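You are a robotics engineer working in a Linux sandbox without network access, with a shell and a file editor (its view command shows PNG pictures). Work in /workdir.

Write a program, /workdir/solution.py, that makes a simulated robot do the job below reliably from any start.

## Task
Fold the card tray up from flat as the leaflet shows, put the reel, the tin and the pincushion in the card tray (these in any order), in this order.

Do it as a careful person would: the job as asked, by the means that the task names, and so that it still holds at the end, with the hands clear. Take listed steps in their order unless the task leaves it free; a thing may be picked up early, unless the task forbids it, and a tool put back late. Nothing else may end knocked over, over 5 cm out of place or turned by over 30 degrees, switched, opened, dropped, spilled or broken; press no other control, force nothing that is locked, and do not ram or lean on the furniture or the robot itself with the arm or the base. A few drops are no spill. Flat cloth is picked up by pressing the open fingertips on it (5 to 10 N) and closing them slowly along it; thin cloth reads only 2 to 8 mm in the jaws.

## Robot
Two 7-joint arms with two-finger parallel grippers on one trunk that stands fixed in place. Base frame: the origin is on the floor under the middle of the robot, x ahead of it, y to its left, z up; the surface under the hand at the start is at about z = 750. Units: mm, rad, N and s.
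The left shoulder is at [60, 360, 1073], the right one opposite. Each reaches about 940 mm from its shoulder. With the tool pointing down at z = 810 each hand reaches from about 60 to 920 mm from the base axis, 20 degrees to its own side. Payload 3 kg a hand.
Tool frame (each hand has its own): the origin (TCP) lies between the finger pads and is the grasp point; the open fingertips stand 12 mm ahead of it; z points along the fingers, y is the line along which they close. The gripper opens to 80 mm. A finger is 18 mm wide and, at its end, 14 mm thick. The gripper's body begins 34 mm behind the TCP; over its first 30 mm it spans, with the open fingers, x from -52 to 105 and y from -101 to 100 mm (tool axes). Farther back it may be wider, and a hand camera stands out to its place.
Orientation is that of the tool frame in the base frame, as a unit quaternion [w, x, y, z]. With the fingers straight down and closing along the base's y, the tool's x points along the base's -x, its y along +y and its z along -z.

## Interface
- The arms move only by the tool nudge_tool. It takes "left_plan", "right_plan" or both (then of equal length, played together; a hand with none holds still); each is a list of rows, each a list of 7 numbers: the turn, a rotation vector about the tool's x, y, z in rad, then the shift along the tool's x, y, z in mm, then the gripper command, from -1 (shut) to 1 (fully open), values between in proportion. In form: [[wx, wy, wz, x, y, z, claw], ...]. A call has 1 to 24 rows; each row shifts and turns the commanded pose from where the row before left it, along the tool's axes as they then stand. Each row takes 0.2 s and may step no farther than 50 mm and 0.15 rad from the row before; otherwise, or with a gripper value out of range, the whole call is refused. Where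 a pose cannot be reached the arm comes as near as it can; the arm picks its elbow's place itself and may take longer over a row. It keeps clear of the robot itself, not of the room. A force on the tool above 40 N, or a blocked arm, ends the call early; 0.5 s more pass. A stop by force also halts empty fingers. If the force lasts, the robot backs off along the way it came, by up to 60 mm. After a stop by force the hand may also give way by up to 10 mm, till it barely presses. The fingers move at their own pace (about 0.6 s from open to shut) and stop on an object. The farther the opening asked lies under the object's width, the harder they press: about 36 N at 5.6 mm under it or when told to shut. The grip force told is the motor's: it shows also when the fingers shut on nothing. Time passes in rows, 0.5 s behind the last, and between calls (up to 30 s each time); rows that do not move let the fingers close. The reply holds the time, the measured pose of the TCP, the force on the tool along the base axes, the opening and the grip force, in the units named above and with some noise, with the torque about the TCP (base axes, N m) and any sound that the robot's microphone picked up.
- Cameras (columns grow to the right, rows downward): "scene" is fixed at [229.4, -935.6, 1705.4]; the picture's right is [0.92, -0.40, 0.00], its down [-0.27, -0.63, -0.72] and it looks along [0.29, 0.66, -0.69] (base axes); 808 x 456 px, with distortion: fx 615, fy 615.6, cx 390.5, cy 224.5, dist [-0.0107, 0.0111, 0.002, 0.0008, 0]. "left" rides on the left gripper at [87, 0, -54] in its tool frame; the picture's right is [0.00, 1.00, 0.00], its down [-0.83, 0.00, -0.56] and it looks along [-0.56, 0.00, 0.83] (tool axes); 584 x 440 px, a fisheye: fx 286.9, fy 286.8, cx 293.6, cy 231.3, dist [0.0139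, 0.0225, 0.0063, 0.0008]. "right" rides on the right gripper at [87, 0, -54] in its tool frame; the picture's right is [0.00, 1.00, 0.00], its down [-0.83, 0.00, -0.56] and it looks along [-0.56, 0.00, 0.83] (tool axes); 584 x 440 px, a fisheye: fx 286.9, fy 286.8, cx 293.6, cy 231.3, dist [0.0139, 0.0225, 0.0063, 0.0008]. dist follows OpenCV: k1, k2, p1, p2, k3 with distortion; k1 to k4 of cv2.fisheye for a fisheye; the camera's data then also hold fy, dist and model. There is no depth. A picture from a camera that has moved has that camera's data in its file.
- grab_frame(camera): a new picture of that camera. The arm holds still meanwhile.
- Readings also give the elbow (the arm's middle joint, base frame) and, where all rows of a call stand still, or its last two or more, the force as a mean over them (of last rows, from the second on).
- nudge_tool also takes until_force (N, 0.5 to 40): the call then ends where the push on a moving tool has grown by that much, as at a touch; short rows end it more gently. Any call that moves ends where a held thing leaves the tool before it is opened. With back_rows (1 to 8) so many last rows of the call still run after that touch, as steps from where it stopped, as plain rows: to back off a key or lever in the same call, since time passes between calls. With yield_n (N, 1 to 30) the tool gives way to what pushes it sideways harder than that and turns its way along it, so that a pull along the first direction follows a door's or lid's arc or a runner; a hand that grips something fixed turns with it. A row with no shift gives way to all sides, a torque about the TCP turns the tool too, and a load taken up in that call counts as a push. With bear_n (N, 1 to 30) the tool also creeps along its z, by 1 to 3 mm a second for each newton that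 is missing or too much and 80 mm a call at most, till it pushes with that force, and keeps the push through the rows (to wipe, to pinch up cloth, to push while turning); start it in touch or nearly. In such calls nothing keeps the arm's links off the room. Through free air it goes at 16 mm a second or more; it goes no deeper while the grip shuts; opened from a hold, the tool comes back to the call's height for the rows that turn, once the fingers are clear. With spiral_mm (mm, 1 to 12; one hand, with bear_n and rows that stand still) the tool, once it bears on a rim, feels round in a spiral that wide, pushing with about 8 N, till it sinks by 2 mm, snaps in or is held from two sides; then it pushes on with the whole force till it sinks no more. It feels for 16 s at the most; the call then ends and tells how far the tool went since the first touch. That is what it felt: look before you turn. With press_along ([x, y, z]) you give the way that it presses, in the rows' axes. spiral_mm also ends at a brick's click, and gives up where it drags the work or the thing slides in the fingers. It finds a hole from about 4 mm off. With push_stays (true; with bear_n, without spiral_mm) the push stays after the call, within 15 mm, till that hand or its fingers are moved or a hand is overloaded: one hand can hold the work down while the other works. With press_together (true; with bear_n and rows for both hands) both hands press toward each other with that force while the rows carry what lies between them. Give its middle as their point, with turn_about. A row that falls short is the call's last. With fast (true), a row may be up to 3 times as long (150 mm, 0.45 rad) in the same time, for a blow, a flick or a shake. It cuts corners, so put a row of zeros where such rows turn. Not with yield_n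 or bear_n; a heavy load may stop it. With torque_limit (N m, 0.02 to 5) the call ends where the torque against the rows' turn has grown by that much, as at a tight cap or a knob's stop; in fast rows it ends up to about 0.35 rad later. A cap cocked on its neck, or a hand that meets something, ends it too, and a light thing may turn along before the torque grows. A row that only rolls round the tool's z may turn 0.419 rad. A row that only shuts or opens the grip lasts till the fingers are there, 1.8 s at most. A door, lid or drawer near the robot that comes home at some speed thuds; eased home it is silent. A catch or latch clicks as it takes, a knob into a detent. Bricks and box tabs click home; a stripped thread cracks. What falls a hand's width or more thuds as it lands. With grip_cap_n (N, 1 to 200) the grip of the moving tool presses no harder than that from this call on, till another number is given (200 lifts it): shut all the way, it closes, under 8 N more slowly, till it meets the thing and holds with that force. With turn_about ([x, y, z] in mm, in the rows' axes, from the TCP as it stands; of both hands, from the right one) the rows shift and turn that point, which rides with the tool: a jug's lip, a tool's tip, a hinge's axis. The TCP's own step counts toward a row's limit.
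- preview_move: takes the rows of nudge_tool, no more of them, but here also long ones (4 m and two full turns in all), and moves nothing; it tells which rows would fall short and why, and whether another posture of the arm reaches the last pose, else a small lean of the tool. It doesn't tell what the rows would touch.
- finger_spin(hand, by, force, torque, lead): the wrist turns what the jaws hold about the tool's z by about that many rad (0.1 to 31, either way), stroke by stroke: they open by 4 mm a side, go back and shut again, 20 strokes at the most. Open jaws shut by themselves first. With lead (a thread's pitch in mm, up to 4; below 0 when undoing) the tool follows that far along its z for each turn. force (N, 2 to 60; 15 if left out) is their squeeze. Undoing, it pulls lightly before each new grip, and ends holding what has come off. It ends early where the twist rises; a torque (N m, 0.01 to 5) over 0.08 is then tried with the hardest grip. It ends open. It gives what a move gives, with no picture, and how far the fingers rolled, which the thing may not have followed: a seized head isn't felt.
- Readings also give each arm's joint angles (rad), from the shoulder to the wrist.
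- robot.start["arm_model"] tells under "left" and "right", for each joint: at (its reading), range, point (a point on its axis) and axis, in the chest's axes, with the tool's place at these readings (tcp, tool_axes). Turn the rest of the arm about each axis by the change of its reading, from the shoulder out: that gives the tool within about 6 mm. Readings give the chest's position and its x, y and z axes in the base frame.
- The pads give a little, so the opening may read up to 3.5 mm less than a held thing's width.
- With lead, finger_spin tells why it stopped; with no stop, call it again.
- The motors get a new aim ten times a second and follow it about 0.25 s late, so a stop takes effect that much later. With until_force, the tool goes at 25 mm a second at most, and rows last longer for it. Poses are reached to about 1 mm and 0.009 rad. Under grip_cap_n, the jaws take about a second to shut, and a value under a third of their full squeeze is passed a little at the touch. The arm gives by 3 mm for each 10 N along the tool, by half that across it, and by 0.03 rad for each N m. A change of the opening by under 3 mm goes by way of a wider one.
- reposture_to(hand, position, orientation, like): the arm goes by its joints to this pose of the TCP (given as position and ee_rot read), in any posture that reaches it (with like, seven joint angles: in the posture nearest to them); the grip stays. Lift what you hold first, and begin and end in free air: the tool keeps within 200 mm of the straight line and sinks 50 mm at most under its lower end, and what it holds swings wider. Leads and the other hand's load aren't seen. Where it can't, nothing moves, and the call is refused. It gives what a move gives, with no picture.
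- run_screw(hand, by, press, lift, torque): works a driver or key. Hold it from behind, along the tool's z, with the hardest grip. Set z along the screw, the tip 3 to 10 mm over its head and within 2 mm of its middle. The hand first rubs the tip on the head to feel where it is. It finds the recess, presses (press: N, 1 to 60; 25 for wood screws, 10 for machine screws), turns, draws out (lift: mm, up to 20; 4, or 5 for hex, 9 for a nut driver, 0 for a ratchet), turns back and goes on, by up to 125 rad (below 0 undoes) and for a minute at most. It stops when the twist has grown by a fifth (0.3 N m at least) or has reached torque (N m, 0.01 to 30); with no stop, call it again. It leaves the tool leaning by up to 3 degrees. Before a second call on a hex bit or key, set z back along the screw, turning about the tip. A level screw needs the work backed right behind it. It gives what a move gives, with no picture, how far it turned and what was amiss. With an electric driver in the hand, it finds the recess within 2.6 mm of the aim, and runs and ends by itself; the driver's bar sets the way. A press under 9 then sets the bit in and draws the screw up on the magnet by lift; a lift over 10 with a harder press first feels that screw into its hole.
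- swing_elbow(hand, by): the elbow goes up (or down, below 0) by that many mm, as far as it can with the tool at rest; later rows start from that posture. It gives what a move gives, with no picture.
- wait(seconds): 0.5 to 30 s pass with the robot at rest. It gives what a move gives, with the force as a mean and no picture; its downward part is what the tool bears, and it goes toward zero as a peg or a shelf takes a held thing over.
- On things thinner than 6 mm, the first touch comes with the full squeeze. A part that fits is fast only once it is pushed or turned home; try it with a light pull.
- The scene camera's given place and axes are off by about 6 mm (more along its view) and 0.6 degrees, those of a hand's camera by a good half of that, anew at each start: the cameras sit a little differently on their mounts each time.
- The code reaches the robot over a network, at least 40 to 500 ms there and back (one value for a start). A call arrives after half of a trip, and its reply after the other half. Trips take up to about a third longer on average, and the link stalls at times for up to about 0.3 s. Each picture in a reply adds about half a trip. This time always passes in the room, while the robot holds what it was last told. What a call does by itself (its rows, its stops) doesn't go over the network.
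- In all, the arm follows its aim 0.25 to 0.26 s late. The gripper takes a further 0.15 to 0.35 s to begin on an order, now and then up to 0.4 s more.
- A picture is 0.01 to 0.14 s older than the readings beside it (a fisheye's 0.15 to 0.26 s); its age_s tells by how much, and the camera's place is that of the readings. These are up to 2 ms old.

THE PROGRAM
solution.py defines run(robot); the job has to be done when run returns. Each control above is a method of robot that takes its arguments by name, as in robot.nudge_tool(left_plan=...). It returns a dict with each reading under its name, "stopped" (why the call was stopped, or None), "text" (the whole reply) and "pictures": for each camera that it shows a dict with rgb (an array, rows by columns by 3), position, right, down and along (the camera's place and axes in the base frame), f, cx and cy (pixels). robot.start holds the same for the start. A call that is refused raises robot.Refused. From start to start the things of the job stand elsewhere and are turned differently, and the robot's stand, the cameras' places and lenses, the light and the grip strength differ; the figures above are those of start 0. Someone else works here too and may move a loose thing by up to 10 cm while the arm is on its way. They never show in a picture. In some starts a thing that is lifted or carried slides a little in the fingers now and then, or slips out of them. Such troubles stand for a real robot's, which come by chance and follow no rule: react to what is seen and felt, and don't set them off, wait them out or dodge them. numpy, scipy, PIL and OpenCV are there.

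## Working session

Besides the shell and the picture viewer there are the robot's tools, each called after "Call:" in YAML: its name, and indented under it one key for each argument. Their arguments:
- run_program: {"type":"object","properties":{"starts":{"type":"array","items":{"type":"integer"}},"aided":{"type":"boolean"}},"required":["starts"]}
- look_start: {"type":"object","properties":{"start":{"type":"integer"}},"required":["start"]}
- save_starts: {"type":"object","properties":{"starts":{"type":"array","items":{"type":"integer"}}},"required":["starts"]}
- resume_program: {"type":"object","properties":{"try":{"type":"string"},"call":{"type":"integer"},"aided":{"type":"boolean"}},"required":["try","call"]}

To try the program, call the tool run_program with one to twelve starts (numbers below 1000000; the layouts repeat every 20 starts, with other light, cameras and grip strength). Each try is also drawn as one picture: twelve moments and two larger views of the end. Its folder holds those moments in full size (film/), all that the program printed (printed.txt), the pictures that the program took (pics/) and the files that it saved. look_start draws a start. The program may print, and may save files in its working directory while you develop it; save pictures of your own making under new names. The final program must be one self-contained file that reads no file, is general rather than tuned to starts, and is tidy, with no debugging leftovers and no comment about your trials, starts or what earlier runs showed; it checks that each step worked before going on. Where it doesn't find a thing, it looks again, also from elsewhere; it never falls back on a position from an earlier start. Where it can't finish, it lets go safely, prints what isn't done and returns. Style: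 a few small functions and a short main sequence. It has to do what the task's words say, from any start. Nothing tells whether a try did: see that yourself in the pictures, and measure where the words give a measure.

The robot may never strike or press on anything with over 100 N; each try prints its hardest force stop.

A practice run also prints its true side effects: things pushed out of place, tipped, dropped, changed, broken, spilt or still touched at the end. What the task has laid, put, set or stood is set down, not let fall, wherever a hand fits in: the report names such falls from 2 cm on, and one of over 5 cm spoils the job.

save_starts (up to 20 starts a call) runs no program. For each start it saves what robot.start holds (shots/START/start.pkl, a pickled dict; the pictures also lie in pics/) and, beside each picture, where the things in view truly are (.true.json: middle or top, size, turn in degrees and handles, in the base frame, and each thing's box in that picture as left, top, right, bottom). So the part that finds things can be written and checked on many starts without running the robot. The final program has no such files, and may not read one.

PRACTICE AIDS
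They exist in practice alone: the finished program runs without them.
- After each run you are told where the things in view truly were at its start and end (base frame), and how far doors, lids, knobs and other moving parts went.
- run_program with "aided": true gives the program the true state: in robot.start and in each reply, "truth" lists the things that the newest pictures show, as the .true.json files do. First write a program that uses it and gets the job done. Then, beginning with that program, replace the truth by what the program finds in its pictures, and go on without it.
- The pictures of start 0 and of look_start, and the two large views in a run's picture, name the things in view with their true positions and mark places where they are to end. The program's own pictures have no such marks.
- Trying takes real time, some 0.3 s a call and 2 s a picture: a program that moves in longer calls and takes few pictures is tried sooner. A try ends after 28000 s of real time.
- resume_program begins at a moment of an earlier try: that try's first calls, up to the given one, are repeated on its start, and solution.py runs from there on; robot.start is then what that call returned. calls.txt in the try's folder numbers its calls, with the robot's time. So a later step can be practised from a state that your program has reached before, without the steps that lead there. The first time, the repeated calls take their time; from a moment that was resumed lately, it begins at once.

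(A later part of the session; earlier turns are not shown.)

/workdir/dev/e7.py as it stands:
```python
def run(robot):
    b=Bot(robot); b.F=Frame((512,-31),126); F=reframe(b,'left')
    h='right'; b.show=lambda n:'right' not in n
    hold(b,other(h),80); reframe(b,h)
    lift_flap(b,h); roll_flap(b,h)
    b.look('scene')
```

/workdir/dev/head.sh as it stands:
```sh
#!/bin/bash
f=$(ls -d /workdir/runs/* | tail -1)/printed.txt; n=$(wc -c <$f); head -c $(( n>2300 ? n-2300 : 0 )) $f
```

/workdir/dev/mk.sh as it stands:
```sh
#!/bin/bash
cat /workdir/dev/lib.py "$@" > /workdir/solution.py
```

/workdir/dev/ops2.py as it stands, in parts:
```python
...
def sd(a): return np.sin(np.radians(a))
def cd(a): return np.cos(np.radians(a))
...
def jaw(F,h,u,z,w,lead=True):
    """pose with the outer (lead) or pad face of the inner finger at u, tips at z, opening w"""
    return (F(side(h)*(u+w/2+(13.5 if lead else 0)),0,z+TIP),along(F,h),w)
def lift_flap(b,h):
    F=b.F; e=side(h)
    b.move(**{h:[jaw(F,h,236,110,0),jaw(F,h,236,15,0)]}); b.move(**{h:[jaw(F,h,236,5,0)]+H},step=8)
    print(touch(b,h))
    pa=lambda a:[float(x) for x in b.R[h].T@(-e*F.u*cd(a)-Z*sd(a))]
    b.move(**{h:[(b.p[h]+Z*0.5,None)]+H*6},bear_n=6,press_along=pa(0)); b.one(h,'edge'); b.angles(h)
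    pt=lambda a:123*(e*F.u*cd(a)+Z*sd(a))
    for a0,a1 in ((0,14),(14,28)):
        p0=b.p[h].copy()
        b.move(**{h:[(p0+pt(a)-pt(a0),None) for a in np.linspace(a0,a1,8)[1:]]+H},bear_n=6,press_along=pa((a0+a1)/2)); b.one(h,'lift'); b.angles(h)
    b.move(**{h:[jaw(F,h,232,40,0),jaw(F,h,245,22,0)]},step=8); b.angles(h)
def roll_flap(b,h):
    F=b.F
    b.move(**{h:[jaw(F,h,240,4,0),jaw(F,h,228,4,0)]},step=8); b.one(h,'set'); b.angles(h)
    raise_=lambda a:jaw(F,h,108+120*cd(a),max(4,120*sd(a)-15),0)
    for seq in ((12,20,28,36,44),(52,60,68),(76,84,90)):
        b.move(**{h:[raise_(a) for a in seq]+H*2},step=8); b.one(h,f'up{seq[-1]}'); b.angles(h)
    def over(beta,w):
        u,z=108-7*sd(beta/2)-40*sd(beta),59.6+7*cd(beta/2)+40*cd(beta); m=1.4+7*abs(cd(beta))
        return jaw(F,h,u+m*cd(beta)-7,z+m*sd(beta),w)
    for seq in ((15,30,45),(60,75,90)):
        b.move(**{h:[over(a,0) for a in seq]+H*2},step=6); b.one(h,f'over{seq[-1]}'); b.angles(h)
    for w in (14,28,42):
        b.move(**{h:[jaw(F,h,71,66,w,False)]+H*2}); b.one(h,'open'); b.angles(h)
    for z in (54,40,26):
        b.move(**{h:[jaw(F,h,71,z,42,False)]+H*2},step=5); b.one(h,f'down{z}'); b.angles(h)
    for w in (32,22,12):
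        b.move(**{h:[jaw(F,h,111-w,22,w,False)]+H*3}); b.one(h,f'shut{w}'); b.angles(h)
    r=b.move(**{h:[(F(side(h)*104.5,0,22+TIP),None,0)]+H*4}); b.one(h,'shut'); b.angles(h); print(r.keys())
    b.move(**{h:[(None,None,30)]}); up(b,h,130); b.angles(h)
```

```bash
cd /workdir; dev/head.sh; tail -2 $(ls -d runs/* | tail -1)/calls.txt
```

```text
hold l p[ 81.1 -65.3  32.8] e[1.1 1.7 4.9] r0.3 F[ 4.1  1.  16.2] w2.8 | r p[-168.4   -0.6  162.3] e[0.3 0.2 0.3] r0.0 F[-0.6  0.2 -0.7] w49.4
12.5
edge p[-242.2   -0.1   13. ] F[-5.8  1.1 -0.4] w0.1   tray [0.6 0.8 2. ] 126.0 0 BW=74? FW=89 LBE=83 LFE=86
lift p[-237.1   -0.2   43.2] F[-3.5  0.6  1.2] w0.1   tray [0.6 0.8 2. ] 126.0 0 BW=74? FW=89 LBE=83 LFE=86 LIW=7 LOW=7 LWT=8
lift p[-223.9   -0.5   70.3] F[-3.8  0.3  1.2] w0.1   tray [0. 0. 2.] 126.0 0 BW=74? FW=89 LBE=83 LFE=86 LIW=13 LOW=15 LWT=14
   tray [0. 0. 2.] 126.0 0 BW=74? FW=89 LBE=83 LFE=86 LOW=1
set p[-242.2   -0.3   16.3] F[-2.5  1.  -0.4] w0.1   tray 186 246.6 s grab_frame
187 246.8 s grab_frame
```

```bash
cd /workdir; python - <<'EOF'
s=open('dev/ops2.py').read()
s=s.replace("""    pt=lambda a:123*(e*F.u*cd(a)+Z*sd(a))
    for a0,a1 in ((0,14),(14,28)):""","""    pt=lambda a:63*(e*F.u*cd(a)+Z*sd(a))
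    for a0,a1 in ((0,20),(20,38),(38,55)):""").replace("for a in np.linspace(a0,a1,8)[1:]]+H},bear_n=6,","for a in np.linspace(a0,a1,8)[1:]]+H},bear_n=9,")
s=s.replace("[jaw(F,h,232,40,0),jaw(F,h,245,22,0)]","[jaw(F,h,222,38,0),jaw(F,h,242,22,0)]")
s=s.replace("""    raise_=lambda a:jaw(F,h,108+120*cd(a),max(4,120*sd(a)-15),0)""","""    def raise_(a):
        d=np.interp(a,[8,25],[120,114]); return jaw(F,h,108+d*cd(a),max(3,d*sd(a)-14),0)""").replace("jaw(F,h,240,4,0),jaw(F,h,228,4,0)","jaw(F,h,240,3,0),jaw(F,h,227,3,0)").replace("((15,30,45),(60,75,90))","((30,45),(60,75,90))")
s=s.replace("; print(r.keys())","")
open('dev/ops2.py','w').write(s)
EOF
dev/mk.sh dev/ops2.py dev/e7.py
```

```text
(no output)
```

Call:
resume_program:
  try: "026_start0"
  call: 135
  aided: true

```text
start 0: the program ran to its end; ended at 245 s after 54 calls; force stops 6, the hardest at 56 N; side effects: kit tray front is still touched; picture: runs/028_start0/film.png
truly, at the start (base frame, mm): card tray middle [562.0, -28.0, 751.0], turned 78.0 degrees; reel middle [585.0, -404.0, 774.0], turned -109.0 degrees; card tray inside top [558.0, -28.0, 753.0], turned 78.0 degrees; tin middle [502.0, -370.0, 764.0], turned 116.0 degrees; pincushion middle [598.0, 286.0, 767.0], turned 129.0 degrees; card tray left inner wall middle [521.0, -226.0, 751.0], turned to 0.0 degrees (shut 90.0, open 0.0); card tray right wall top middle [597.0, 138.0, 751.0], turned to 0.0 degrees (shut 90.0, open 0.0); card tray right inner wall middle [603.0, 169.0, 751.0], turned to 0.0 degrees (shut 90.0, open 0.0); card tray right outer wall middle [590.0, 106.0, 751.0], turned to 0.0 degrees (shut 90.0, open 0.0); card tray right back ear middle [497.0, 123.0, 751.0], turned to 0.0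 degrees (shut 90.0, open 0.0); card tray left wall top middle [528.0, -195.0, 751.0], turned to 0.0 degrees (shut 90.0, open 0.0); card tray left outer wall middle [534.0, -163.0, 751.0], turned to 0.0 degrees (shut 90.0, open 0.0); card tray left front ear middle [627.0, -179.0, 751.0], turned to 0.0 degrees (shut 90.0, open 0.0); card tray right front ear middle [682.0, 84.0, 751.0], turned to 0.0 degrees (shut 90.0, open 0.0); card tray left back ear middle [443.0, -141.0, 751.0], turned to 0.0 degrees (shut 90.0, open 0.0); card tray back wall middle [468.0, -9.0, 751.0], turned to 0.0 degrees (shut 90.0, open 0.0)
truly, at the end (base frame, mm): card tray middle [517.0, -33.0, 752.0], turned 126.0 degrees; reel middle [585.0, -404.0, 774.0], turned -109.0 degrees; card tray inside top [513.0, -35.0, 753.0], turned 126.0 degrees; tin middle [502.0, -370.0, 764.0], turned 116.0 degrees; pincushion middle [598.0, 286.0, 767.0], turned 129.0 degrees; card tray right front ear middle [482.0, 77.0, 779.0], turned to 82.6 degrees (shut 90.0, open 0.0); card tray left inner wall middle [596.0, -142.0, 828.0], turned to 52.0 degrees (shut 90.0, open 0.0); card tray front wall middle [570.0, 7.0, 781.0], turned to 89.9 degrees (shut 90.0, open 0.0); card tray right outer wall middle [436.0, 78.0, 752.0], turned to 0.6 degrees (shut 90.0, open 0.0); card tray left wall top middle [603.0, -151.0, 800.0], turned to 16.1 degrees (shut 90.0, open 0.0); card tray left front ear middle [609.0, -97.0, 780.0], turned to 87.1 degrees (shut 90.0, open 0.0); card tray left back ear middle [544.0, -147.0, 787.0], turned to 83.3 degrees (shut 90.0, open 0.0); card tray left outer wall middle [591.0, -135.0, 775.0], turned to 50.0 degrees (shut 90.0, open 0.0); card tray right back ear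 middle [417.0, 27.0, 786.0], turned to 85.7 degrees (shut 90.0, open 0.0); card tray right wall top middle [417.0, 105.0, 752.0], turned to 0.3 degrees (shut 90.0, open 0.0); card tray right inner wall middle [398.0, 130.0, 753.0], turned to 0.2 degrees (shut 90.0, open 0.0)
truly, parts that move: card tray left inner wall turns from 90 (shut) to 0 (open) degrees: 0 at the start, 0 to 99.7 on the way, 52 at the end; card tray right wall top turns from 90 (shut) to 0 (open) degrees: 0 at the start, 0 to 0.3 on the way, 0.3 at the end; card tray right inner wall turns from 90 (shut) to 0 (open) degrees: 0 at the start, 0 to 0.2 on the way, 0.2 at the end; card tray right outer wall turns from 90 (shut) to 0 (open) degrees: 0 at the start, 0 to 0.6 on the way, 0.6 at the end; card tray right back ear turns from 90 (shut) to 0 (open) degrees: 0 at the start, 0 to 86 on the way, 85.7 at the end; card tray left wall top turns from 90 (shut) to 0 (open) degrees: 0 at the start, 0 to 33.8 on the way, 16.1 at the end; card tray left outer wall turns from 90 (shut) to 0 (open) degrees: 0 at the start, -0.1 to 90.5 on the way, 50 at the end; card tray left front ear turns from 90 (shut) to 0 (open) degrees: 0 at the start, 0 to 90.2 on the way, 87.1 at the end
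  TEXT ['stopped in row 3 (right hand): the force on the tool passed its limit at 50 N (the readings are from after the stop); the commanded pose is now the measured one']
  stopped: stopped in row 3 (right hand): the force on the tool passed its limit at 50 N (the reading
down40 p[-90.8   0.9  77.8] F[0.9 0.6 3.5] w42.0   tray [-0.6 -0.8  1. ] 126.0 0 BW=74 FW=90 LBE=85 LFE=88 LIW=75 LOW=77 LWT=29
  TEXT ['stopped in row 5 (right hand): the force on the tool passed its limit at 49 N (the readings are from after the stop); the commanded pose is now the measured one']
  stopped: stopped in row 5 (right hand): the force on the tool passed its limit at 49 N (the reading
down26 p[-91.4  -0.1  77.6] F[1.1 2.4 5.4] w42.2   tray [-0.6 -0.8  1. ] 126.0 0 BW=75 FW=90 LBE=85 LFE=88 LIW=78 LOW=76 LWT=26
  TEXT ['stopped in row 2 (right hand): the force on the tool passed its limit at 51 N (the readings are from after the stop); the commanded pose is now the measured one']
  stopped: stopped in row 2 (right hand): the force on the tool passed its limit at 51 N (the reading
shut32 p[-95.1  -1.4  77.6] F[1.3 1.1 4.6] w41.8   tray [-1.2 -1.6  1. ] 126.0 0 BW=75 FW=90 LBE=85 LFE=88 LIW=75 LOW=77 LWT=29
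  TEXT ['stopped in row 2 (right hand): the force on the tool passed its limit at 56 N (the readings are from after the stop); the commanded pose is now the measured one']
  stopped: stopped in row 2 (right hand): the force on the tool passed its limit at 56 N (the reading
shut22 p[-96.5  -2.7  77.4] F[-0.3  0.1  2.4] w41.7   tray [-1.8 -2.4  1. ] 126.0 0 BW=75 FW=90 LBE=86 LFE=89 LIW=70 LOW=80 LWT=32
  TEXT ['stopped in row 2 (right hand): the force on the tool passed its limit at 42 N (the readings are from after the stop); the commanded pose is now the measured one']
  stopped: stopped in row 2 (right hand): the force on the tool passed its limit at 42 N (the reading
shut12 p[-99.   -3.2  77.7] F[-0.4  0.7  6.3] w16.0   tray [-1.8 -2.4  2. ] 126.0 0 BW=75 FW=90 LBE=93 LFE=90 LIW=66 LOW=90 LWT=31
  TEXT ['stopped in row 3 (right hand): the force on the tool passed its limit at 44 N (the readings are from after the stop); the commanded pose is now the measured one']
  stopped: stopped in row 3 (right hand): the force on the tool passed its limit at 44 N (the reading
shut p[-97.8  -5.7  64.1] F[-0.9 -0.4  4.3] w40.5   tray [-3.2 -2.6  1. ] 126.0 0 BW=75 FW=89 LBE=90 LFE=89 LIW=95 LOW=89 LWT=23
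   tray [-3.2 -2.6  2. ] 126.0 0 BW=75? FW=89 LBE=83 LFE=87 LIW=52 LOW=50 LWT=16
```

```bash
cd /workdir; dev/head.sh; tail -2 $(ls -d runs/* | tail -1)/calls.txt
```

```text
hold l p[ 81.1 -64.7  33.1] e[ 0.2 -0.4  4. ] r0.3 F[ 4.9  1.  13.3] w2.6 | r p[-168.3   -0.7  161.8] e[0.3 0.2 0.2] r0.0 F[ 0.8 -0.7  1. ] w49.7
12.5
edge p[-242.5    0.4   12.9] F[-5.6  0.8  0.2] w0.0   tray [0. 0. 2.] 126.0 0 BW=74? FW=89 LBE=83 LFE=85
lift p[-238.1    0.6   35.2] F[-8.2  1.9  1.6] w0.0   tray [0. 0. 2.] 126.0 0 BW=74? FW=89 LBE=83 LFE=85 LIW=8 LOW=2 LWT=9
lift p[-226.4    0.4   53. ] F[-8.2  0.9  3.9] w0.0   tray [0. 0. 1.] 126.0 0 BW=74? FW=89 LBE=83 LFE=85 LIW=25 LWT=17
lift p[-210.    -0.1   65.1] F[-6.1  1.7  5.8] w0.0   tray [0. 0. 1.] 126.0 0 BW=74? FW=89 LBE=83 LFE=85 LIW=47 LWT=17
   tray [0. 0. 2.] 126.0 0 BW=74? FW=89 LBE=83 LFE=85 LIW=21 LOW=0 LWT=5
set p[-240.9   -0.2   15.9] F[-3.   0.7  0.6] w0.0   tray [0. 0. 2.] 126.0 0 BW=74? FW=89 LBE=83 LFE=85 LIW=22 LWT=6
up44 p[-202.3    0.1   76.5] F[-1.2 -1.   0.2] w0.0   tray [0. 0. 2.] 126.0 0 BW=74? FW=89 LBE=83 LFE=85 LIW=39 LOW=17 LWT=14
up68 p[-163.7    0.4  102.9] F[-1.7  0.   0.4] w0.0   tray [0. 0. 2.] 126.0 0 BW=74? FW=89 LBE=83 LFE=86 LIW=41 LOW=41 LWT=15
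up90 p[-119.4   -0.   112.8] F[1.2 0.5 1.9] w0.0   tray [0. 0. 2.] 126.0 0 BW=74? FW=89 LBE=83 LFE=88 LIW=39 LOW=68 LWT=14
over45 p[-86.5   1.2 111. ] F[-0.1 -0.6  1.7] w0.0   tray [0. 0. 1.] 126.0 0 BW=74 FW=89 LBE=91 LFE=89 LIW=34 LOW=90 LWT=12
over90 p[-68.7   0.6  78.1] F[-3.1 -0.5  2.9] w0.0   tray [0. 0. 1.] 126.0 0 BW=74 FW=89 LBE=94 LFE=90 LIW=58 LOW=90 LWT=32
open p[-75.6   0.9  78.6] F[0.3 0.5 3. ] w14.0   tray [0. 0. 1.] 126.0 0 BW=74 FW=89 LBE=86 LFE=89 LIW=66 LOW=79 LWT=33
open p[-83.1   1.   78.4] F[-0.4 -0.8  1.9] w27.9   tray [0. 0. 1.] 126.0 0 BW=74 FW=89 LBE=85 LFE=88 LIW=69 LOW=78 LWT=31
open p[-90.    1.6  78.5] F[0.1 0.6 3.1] w42.0   tray [0. 0. 1.] 126.0 0 BW=74 FW=89 LBE=85 LFE=88 LIW=71 LOW=77 LWT=31
down54 p[-89.7   1.5  77.6] F[ 2.4  9.  26.7] w41.9   tray [0. 0. 1.] 126.0 0 BW=74 FW=90 LBE=85 LFE=88 LIW=73 LOW=77 LWT=30
  TEXT ['stopped in row 3 (right hand): the force on the tool passed its limit at 50 N (the readings are from after the stop); the commanded pose is now the measured one']
  stopped: stopped in row 3 188 244.7 s grab_frame
189 245.0 s grab_frame
```

```bash
cd /workdir; ls; ls dev; ls runs | tail -5; cat dev/lib.py; cat dev/mk.sh; cat dev/head.sh
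```

```text
dev
pics
runs
shots
solution.py
start0
cam.py
e1.py
e2.py
e3.py
e4.py
e5.py
e6.py
e7.py
head.sh
lib.py
mk.sh
ops.py
ops2.py
top.py
024_start0
025_start0
026_start0
027_start0
028_start0
import numpy as np, cv2
from scipy.spatial.transform import Rotation as Rot
np.set_printoptions(precision=1,suppress=True,linewidth=160)
SIDES=('left','right')
def quat2R(q): return Rot.from_quat([q[1],q[2],q[3],q[0]]).as_matrix()
def R2quat(R):
    q=Rot.from_matrix(R).as_quat(); return [float(q[3]),float(q[0]),float(q[1]),float(q[2])]
def rot(axis,deg): 
    a=np.asarray(axis,float); return Rot.from_rotvec(a/np.linalg.norm(a)*np.radians(deg)).as_matrix()
DOWN=np.diag([-1.,1,-1])
def down(deg): return rot([0,0,1],deg)@DOWN
class Bot:
    verbose=160
    show=staticmethod(lambda n:True)
    def __init__(s,robot):
        s.r=robot; s.last=robot.start; s.p={}; s.R={}; s.claw={}; s.T={}; s.stale={h:False for h in SIDES}
        for h in SIDES:
            s.sync(h); s.claw[h]=float(np.clip(s.last[h+'_grip_width']/40-1,-1,1))
        s.take(robot.start)
    def sync(s,h):
        s.p[h]=np.array(s.last[h+'_position'],float); s.R[h]=quat2R(s.last[h+'_ee_rot'])
    def take(s,rep):
        if 'left_position' in rep: s.last=rep
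        t=rep.get('truth')
        if t:
            if isinstance(t,dict): t=t.get('things',t)
            for x in t: s.T[x['name']]=x
        return rep
    def rows(s,h,way,step,turn):
        p,R,c=s.p[h],s.R[h],s.claw[h]; segs=[]
        for w in way:
            q=p if w[0] is None else np.asarray(w[0],float); Q=R if w[1] is None else w[1]
            d=c if len(w)<3 or w[2] is None else w[2]/40-1
            rv=Rot.from_matrix(R.T@Q).as_rotvec()
            n=max(1,int(np.ceil(max(np.linalg.norm(q-p)/step,np.linalg.norm(rv)/turn)-1e-6)))
            segs.append((p,R,c,q,rv,d,n)); p,R,c=q,Q,d
        return segs
    def move(s,left=None,right=None,step=35,turn=0.14,**kw):
        ways={h:w for h,w in (('left',left),('right',right)) if w}
        segs={h:s.rows(h,w,step,turn) for h,w in ways.items()}
        m=max(len(v) for v in segs.values()); poses={h:[] for h in ways}
        for i in range(m):
            n=max(v[i][6] for v in segs.values() if i<len(v))
            for h,v in segs.items():
                if i>=len(v): poses[h]+= [poses[h][-1]]*n; continue
                p,R,c,q,rv,d,_=v[i]
                poses[h]+=[(p+(q-p)*k/n,R@Rot.from_rotvec(rv*k/n).as_matrix(),c+(d-c)*k/n) for k in range(1,n+1)]
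        N=len(next(iter(poses.values())))
        for a in range(0,N,24):
            plans={}
            for h in poses:
                rows=[]
                for q,Q,d in poses[h][a:a+24]:
                    rows.append([float(x) for x in [*Rot.from_matrix(s.R[h].T@Q).as_rotvec(),*(s.R[h].T@(q-s.p[h])),np.clip(d,-1,1)]])
                    s.p[h],s.R[h],s.claw[h]=q,Q,d
                plans[h+'_plan']=rows
            for h in SIDES:
                if h not in poses and np.linalg.norm(s.force(h))>2.2: s.p[h]=s.pos(h); s.stale[h]=True
            rep=s.take(s.r.nudge_tool(**plans,**kw))
            ex=[l for l in rep['text'].split('\n') if not l.startswith(('stops so far','left_','right_','clock','chest','left joints allow','right joints allow')) and 'as much as was asked' not in l]
            if ex and s.verbose: print('  TEXT',[l[:s.verbose] for l in ex])
            if any('short' in l for l in ex): s.say('SHORT'); raise SystemExit
            if rep['stopped']:
                print('  stopped:',rep['stopped'][:90]) if 'as much as was asked' not in rep['stopped'] else None
                for h in poses: s.sync(h); s.stale[h]=True
                return rep
        for h in poses:
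            if 'bear_n' in kw:
                if kw.get('press_together'): d=s.pos('left' if h=='right' else 'right')-s.pos(h); d/=np.linalg.norm(d)
                else: d=s.R[h]@np.array(kw.get('press_along',[0,0,1.]))
                give=0.15+0.15*abs(d@s.R[h][:,2])
                s.p[h]=s.p[h]+d*(d@(s.pos(h)-s.p[h]-give*s.force(h))); s.stale[h]=True
            elif np.linalg.norm(s.force(h))<2.2:
                if s.stale[h]: s.sync(h); s.stale[h]=False
                elif np.linalg.norm(s.pos(h)-s.p[h])>2.8: s.p[h]=s.pos(h)
        return rep
    def pos(s,h): return np.array(s.last[h+'_position'])
    def force(s,h): return np.array(s.last[h+'_contact_force'])
    def say(s,tag=''):
        F=s.F
        print(tag,' | '.join(f"{h[0]} p{F.loc(s.pos(h))} e{F.R.T@(s.pos(h)-s.p[h])} r{np.degrees(Rot.from_matrix(s.R[h].T@quat2R(s.last[h+'_ee_rot'])).magnitude()):.1f} F{F.R.T@s.force(h)} w{s.last[h+'_grip_width']}" for h in SIDES))
    def look(s,c): return s.take(s.r.grab_frame(camera=c))['pictures'][c]
    def angles(s,*cams):
        for n in list(s.T):
            if 'now' in s.T[n]: s.T[n]['old']=True
        for c in cams: s.look(c)
        b=s.T['card tray']
        print('   tray',s.F.loc(b['centre']),b['yaw'],b['tilt'],' '.join(''.join(w[0] for w in n[10:].split()).upper()+'=%d'%t['now']+('?' if t.get('old') else '') for n,t in sorted(s.T.items()) if 'now' in t and abs(t['now'])>0.6 and s.show(n)))
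    def one(s,h,tag=''):
        F=s.F; print(tag,f"p{F.loc(s.pos(h))} F{F.R.T@s.force(h)} w{s.last[h+'_grip_width']}",end='')
    def hold(s,h,n=15):
        s.move(**{h:[(None,None)]*4},bear_n=n,push_stays=True); s.sync(h)
class Frame:
    """u along the long axis towards the robot's left, v = towards the robot side (z up right-handed)"""
    def __init__(s,c,yaw,z=750.):
        yaw=yaw%180; s.yaw=yaw; s.c=np.array([c[0],c[1],z]); s.R=rot([0,0,1],yaw)
        s.u,s.v=s.R[:,0],s.R[:,1]
    def __call__(s,u,v,z): return s.c+s.R@np.array([u,v,z],float)
    def loc(s,p): return s.R.T@(np.asarray(p)-s.c)
    def down(s,deg=0): return down(s.yaw-90+deg)
#!/bin/bash
cat /workdir/dev/lib.py "$@" > /workdir/solution.py
#!/bin/bash
f=$(ls -d /workdir/runs/* | tail -1)/printed.txt; n=$(wc -c <$f); head -c $(( n>2300 ? n-2300 : 0 )) $f
```

```bash
cd /workdir; cat dev/ops2.py; echo ------; cat dev/e6.py; echo ------; cat dev/e7.py; echo -----; cat dev/cam.py; cat dev/top.py
```

```text
H=[(None,None)]
TIP=12.3
Z=np.array([0,0,1.])
SIGMA=[1]
def reframe(b,*cams):
    for c in cams: b.look(c)
    t=b.T['card tray']; b.F=Frame(t['centre'],t['yaw']); return b.F
def sd(a): return np.sin(np.radians(a))
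def cd(a): return np.cos(np.radians(a))
def side(h): return 1 if h=='left' else -1
def other(h): return 'right' if h=='left' else 'left'
def wall(h): return -side(h)*SIGMA[0]
def facing(x,lean=0):
    """tool down, camera towards x; the top leans towards x by lean"""
    x=np.asarray(x,float); R=np.column_stack([x,np.cross(-Z,x),-Z])
    return rot(np.cross(Z,x),lean)@R
def along(F,h,lean=0): return facing(wall(h)*F.v,lean)
def across(F,h,lean=0): return facing(side(h)*F.u,lean)
def up(b,h,z=130):
    p=b.p[h].copy(); p[2]=750+z; b.move(**{h:[(p,None)]})
def both(b,f,**kw): return b.move(**{h:f(h) for h in SIDES},**kw)
def touch(b,h,z=TIP-3):
    p=b.p[h].copy(); p[2]=750+z
    b.move(**{h:[(p,None)]},step=1,until_force=2); return b.pos(h)[2]-750
def tipat(F,h,v,z,lean,u=0):
    """TCP pose which puts the inner corner of the fingertips at v,z"""
    R=along(F,h,lean); return (F(side(h)*u,wall(h)*v,z)-R@np.array([-9,0,TIP]),R)
def press(b,P,d):
    for n in np.linspace(0,P,int(np.ceil(P/9))+1)[1:]:
        for k in range(3):
            r=b.move(left=H*5,bear_n=float(n),press_along=[float(x) for x in b.R['left'].T@d]) if n<10 else both(b,lambda h:H*5,bear_n=float(n),press_together=True)
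            if not r['stopped'] and -b.force('left')@d>n*0.6: break
    b.say('pressed')
def squeeze(b,P,lean,flat):
    F=b.F
    both(b,lambda h:[tipat(F,h,130,14,lean),tipat(F,h,130,5 if flat else 2,lean)]+H,step=15)
    if flat: print([float(round(touch(b,h),1)) for h in SIDES])
    press(b,P,F.v)
def carry(b,G):
    F=b.F
    at=lambda K,h,u,z:(K(side(h)*u,90,z),across(K,h,-2))
    both(b,lambda h:[at(F,h,190,150)+(0,),at(F,h,181,40)]); both(b,lambda h:[at(F,h,181,18)]+H,step=12)
    print([float(round(touch(b,h),1)) for h in SIDES]); press(b,6,-F.u)
    n=int(max(np.linalg.norm(G.c-F.c)/20,abs(G.yaw-F.yaw)/5))+1
    Fs=[Frame(F.c+(G.c-F.c)*k/n,F.yaw+(G.yaw-F.yaw)*k/n) for k in range(n+1)]
    both(b,lambda h:[(K(*F.loc(b.p[h]))+Z*7,across(K,h,-2)) for K in Fs]+H*2,bear_n=6,press_together=True); b.F=F=G; b.say('carried')
    both(b,lambda h:[at(F,h,186,20),at(F,h,190,150)],step=20); b.angles('left','right')
    both(b,lambda h:[(F(side(h)*90,wall(h)*140,140),along(F,h),80),tipat(F,h,130,40,0)])
def crease(b,stages,lean):
    F=b.F
    squeeze(b,stages[0][0],lean,len(stages)==1); z0=0
    inward=lambda z:58.5-np.sqrt(58.5**2-z*z)
    for P,z1 in stages:
        both(b,lambda h:[(b.p[h]+Z*(z-z0)-F.v*wall(h)*(inward(z)-inward(z0)),None) for z in np.arange(z0+2,z1+1,2)]+H,bear_n=P,press_together=True); b.say('lift'); z0=z1
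    both(b,lambda h:[(b.p[h]+F.v*wall(h)*(8+inward(z0))-Z*z0*0.55,None),tipat(F,h,138,20,0)],step=8); b.angles('left','right')
def wall_pose(F,h,a):
    lean=np.interp(a,[72,120],[0,25]); s=np.interp(a,[45,75,135],[8,12,20])
    v,z=66.5+58.5*cd(a)+1.4*sd(a),1.4+58.5*sd(a)-1.4*cd(a); d=max(a,90-lean)
    return tipat(F,h,v-s*cd(d),max(z-s*sd(d),3),lean)
def overbend(b,h,standing):
    F=b.F; o=other(h)
    stop=[tipat(F,o,110,20,10),tipat(F,o,65,18,20)] if standing else [tipat(F,o,132,4,0),tipat(F,o,119,4,5)]
    b.move(**{o:stop,h:[tipat(F,h,132,4,0),tipat(F,h,121,4,0)]},step=10); b.say('set')
    for seq in ((25,32,38,45,55,65,75),(85,95,105,115,125),(132,),(138,),(144,)):
        b.move(**{h:[wall_pose(F,h,a) for a in seq]+H*2,o:H},step=5); b.say(str(seq[-1])); b.angles(h)
    b.move(**{h:[wall_pose(F,h,a) for a in (125,105,85)]+[tipat(F,h,110,35,15)],o:[tipat(F,o,v,18,20) for v in (68,74,82,110)] if standing else [tipat(F,o,v,z,0) for v,z in ((122,4),(124,4),(126,4),(136,20))]},step=12); b.angles('left','right')
def hold(b,h,U=65,N=14):
    F=b.F; s=wall(h); e=side(h)
    b.move(**{h:[(F(e*U,s*70,120),across(F,h),60),(F(e*U,s*70,50),None),(F(e*U,s*67,32),None)]})
    b.move(**{h:[(None,None,0)]})
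    b.move(**{h:H*4},bear_n=N,push_stays=True); b.say('hold')
def letgo(b,h):
    b.sync(h); b.move(**{h:[(None,None,50)]}); up(b,h,130)
def finger(F,h,u,v,z,lean=0):
    R=across(F,h,lean); return (F(side(h)*u,v,z)-R@np.array([0,0,TIP]),R)
def fold_ear(b,h,s,r=42):
    F=b.F; v0=66.5 if s!=wall(h) else 72
    def arc(a):
        m=13.5*abs(cd(a))+9*sd(a)+1.5
        return finger(F,h,105+r*cd(a)+m*sd(a),s*(v0-r*sd(a)+m*cd(a)),30,10)
    b.move(**{h:[finger(F,h,147,s*108,80,10)+(0,),finger(F,h,147,s*108,30,10)]})
    for seq in ((0,15,30,45),(60,75,90),(105,120,135),(145,),(155,)):
        b.move(**{h:[arc(a) for a in seq]+H*2},step=7); b.one(h,f'ear{seq[-1]}'); b.angles(h)
    b.move(**{h:[arc(a) for a in (130,110,90,70,55)]+[(arc(55)[0]+Z*50,None)]},step=12); b.angles(h)
def jaw(F,h,u,z,w,lead=True):
    """pose with the outer (lead) or pad face of the inner finger at u, tips at z, opening w"""
    return (F(side(h)*(u+w/2+(13.5 if lead else 0)),0,z+TIP),along(F,h),w)
def lift_flap(b,h):
    F=b.F; e=side(h)
    b.move(**{h:[jaw(F,h,236,110,0),jaw(F,h,236,15,0)]}); b.move(**{h:[jaw(F,h,236,5,0)]+H},step=8)
    print(touch(b,h))
    pa=lambda a:[float(x) for x in b.R[h].T@(-e*F.u*cd(a)-Z*sd(a))]
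    b.move(**{h:[(b.p[h]+Z*0.5,None)]+H*6},bear_n=6,press_along=pa(0)); b.one(h,'edge'); b.angles(h)
    pt=lambda a:63*(e*F.u*cd(a)+Z*sd(a))
    for a0,a1 in ((0,20),(20,38),(38,55)):
        p0=b.p[h].copy()
        b.move(**{h:[(p0+pt(a)-pt(a0),None) for a in np.linspace(a0,a1,8)[1:]]+H},bear_n=9,press_along=pa((a0+a1)/2)); b.one(h,'lift'); b.angles(h)
    b.move(**{h:[jaw(F,h,222,38,0),jaw(F,h,242,22,0)]},step=8); b.angles(h)
def roll_flap(b,h):
    F=b.F
    b.move(**{h:[jaw(F,h,240,3,0),jaw(F,h,227,3,0)]},step=8); b.one(h,'set'); b.angles(h)
    def raise_(a):
        d=np.interp(a,[8,25],[120,114]); return jaw(F,h,108+d*cd(a),max(3,d*sd(a)-14),0)
    for seq in ((12,20,28,36,44),(52,60,68),(76,84,90)):
        b.move(**{h:[raise_(a) for a in seq]+H*2},step=8); b.one(h,f'up{seq[-1]}'); b.angles(h)
    def over(beta,w):
        u,z=108-7*sd(beta/2)-40*sd(beta),59.6+7*cd(beta/2)+40*cd(beta); m=1.4+7*abs(cd(beta))
        return jaw(F,h,u+m*cd(beta)-7,z+m*sd(beta),w)
    for seq in ((30,45),(60,75,90)):
        b.move(**{h:[over(a,0) for a in seq]+H*2},step=6); b.one(h,f'over{seq[-1]}'); b.angles(h)
    for w in (14,28,42):
        b.move(**{h:[jaw(F,h,71,66,w,False)]+H*2}); b.one(h,'open'); b.angles(h)
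    for z in (54,40,26):
        b.move(**{h:[jaw(F,h,71,z,42,False)]+H*2},step=5); b.one(h,f'down{z}'); b.angles(h)
    for w in (32,22,12):
        b.move(**{h:[jaw(F,h,111-w,22,w,False)]+H*3}); b.one(h,f'shut{w}'); b.angles(h)
    r=b.move(**{h:[(F(side(h)*104.5,0,22+TIP),None,0)]+H*4}); b.one(h,'shut'); b.angles(h)
    b.move(**{h:[(None,None,30)]}); up(b,h,130); b.angles(h)
------
def run(robot):
    b=Bot(robot); F=reframe(b); G=Frame((520,-20),125)
    carry(b,G); reframe(b)
    crease(b,[(27,24)],-3); reframe(b)
    crease(b,[(26,16),(18,32)],0); reframe(b)
    overbend(b,'right',False); reframe(b)
    overbend(b,'left',True); F=reframe(b)
    both(b,lambda h:[tipat(F,h,132,120,0),(F(side(h)*170,wall(h)*60,170),across(F,h))]); b.angles('left','right')
------
def run(robot):
    b=Bot(robot); b.F=Frame((512,-31),126); F=reframe(b,'left')
    h='right'; b.show=lambda n:'right' not in n
    hold(b,other(h),80); reframe(b,h)
    lift_flap(b,h); roll_flap(b,h)
    b.look('scene')
-----
import numpy as np, cv2, json, pickle
def project(pic, P):
    P=np.asarray(P,float); d=P-np.asarray(pic['position'])
    x=d@np.asarray(pic['right']); y=d@np.asarray(pic['down']); z=d@np.asarray(pic['along'])
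    k=np.asarray(pic['dist'])
    if pic['model']=='fisheye':
        r=np.hypot(x,y)+1e-9; t=np.arctan2(r,z); t2=t*t
        s=t*(1+t2*(k[0]+t2*(k[1]+t2*(k[2]+t2*k[3]))))/r
        u,v=x*s,y*s
    else:
        z=np.maximum(z,1e-3);a,b=x/z,y/z; r2=a*a+b*b
        g=1+r2*(k[0]+r2*(k[1]+r2*k[4]))
        u=a*g+2*k[2]*a*b+k[3]*(r2+2*a*a); v=b*g+k[2]*(r2+2*b*b)+2*k[3]*a*b
    return np.stack([pic['f']*u+pic['cx'],pic['fy']*v+pic['cy']],-1)
def rectify(pic,c,yaw,z,hx,hy,res):
    xs=np.arange(-hx,hx,res); ys=np.arange(hy,-hy,-res)
    X,Y=np.meshgrid(xs,ys); ca,sa=np.cos(yaw),np.sin(yaw)
    P=np.stack([c[0]+ca*X-sa*Y,c[1]+sa*X+ca*Y,np.full_like(X,z)],-1)
    uv=project(pic,P).astype(np.float32)
    return cv2.remap(pic['rgb'],uv[...,0],uv[...,1],cv2.INTER_CUBIC)
def truth(i):
    T={}
    for c in ['scene','left','right']:
        for t in json.load(open(f'/workdir/shots/{i}/pics/000_{c}.true.json'))['things']: T[t['name']]=t
    return T
def start(i): return pickle.load(open(f'/workdir/shots/{i}/start.pkl','rb'))
def loadpic(p):
    d=json.load(open(p.replace('.png','.json'))); d['rgb']=cv2.imread(p)[...,::-1].copy(); return d
import sys; sys.path.insert(0,'/workdir/dev')
from cam import *
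tiles=[]
for i in range(20):
    s=start(i); T=truth(i); res=3.2
    xs=np.arange(1100,200,-res); ys=np.arange(620,-620,-res)
    Y,X=np.meshgrid(ys,xs); P=np.stack([X,Y,np.full_like(X,750)],-1)
    out=np.zeros(X.shape+(3,),np.uint8); best=np.full(X.shape,1e9)
    for c in ('left','right'):
        pic=s['pictures'][c]; uv=project(pic,P).astype(np.float32)
        ok=(uv[...,0]>2)&(uv[...,0]<582)&(uv[...,1]>2)&(uv[...,1]<385)
        d=np.linalg.norm(P-pic['position'],axis=-1)
        m=ok&(d<best); best[m]=d[m]
        out[m]=cv2.remap(pic['rgb'],uv[...,0],uv[...,1],cv2.INTER_LINEAR)[m]
    out=np.ascontiguousarray(out[...,::-1])
    for x in range(300,1100,100): cv2.line(out,(0,int((1100-x)/res)),(12 if x%200 else 25,int((1100-x)/res)),(0,0,255),1)
    cv2.line(out,(int(620/res),0),(int(620/res),12),(0,0,255),1)
    cv2.putText(out,str(i),(30,20),0,0.7,(0,255,255),2); tiles.append(out)
cv2.imwrite('/workdir/pics/v.png',np.vstack([np.hstack(tiles[r*5:r*5+5]) for r in range(4)]))
```

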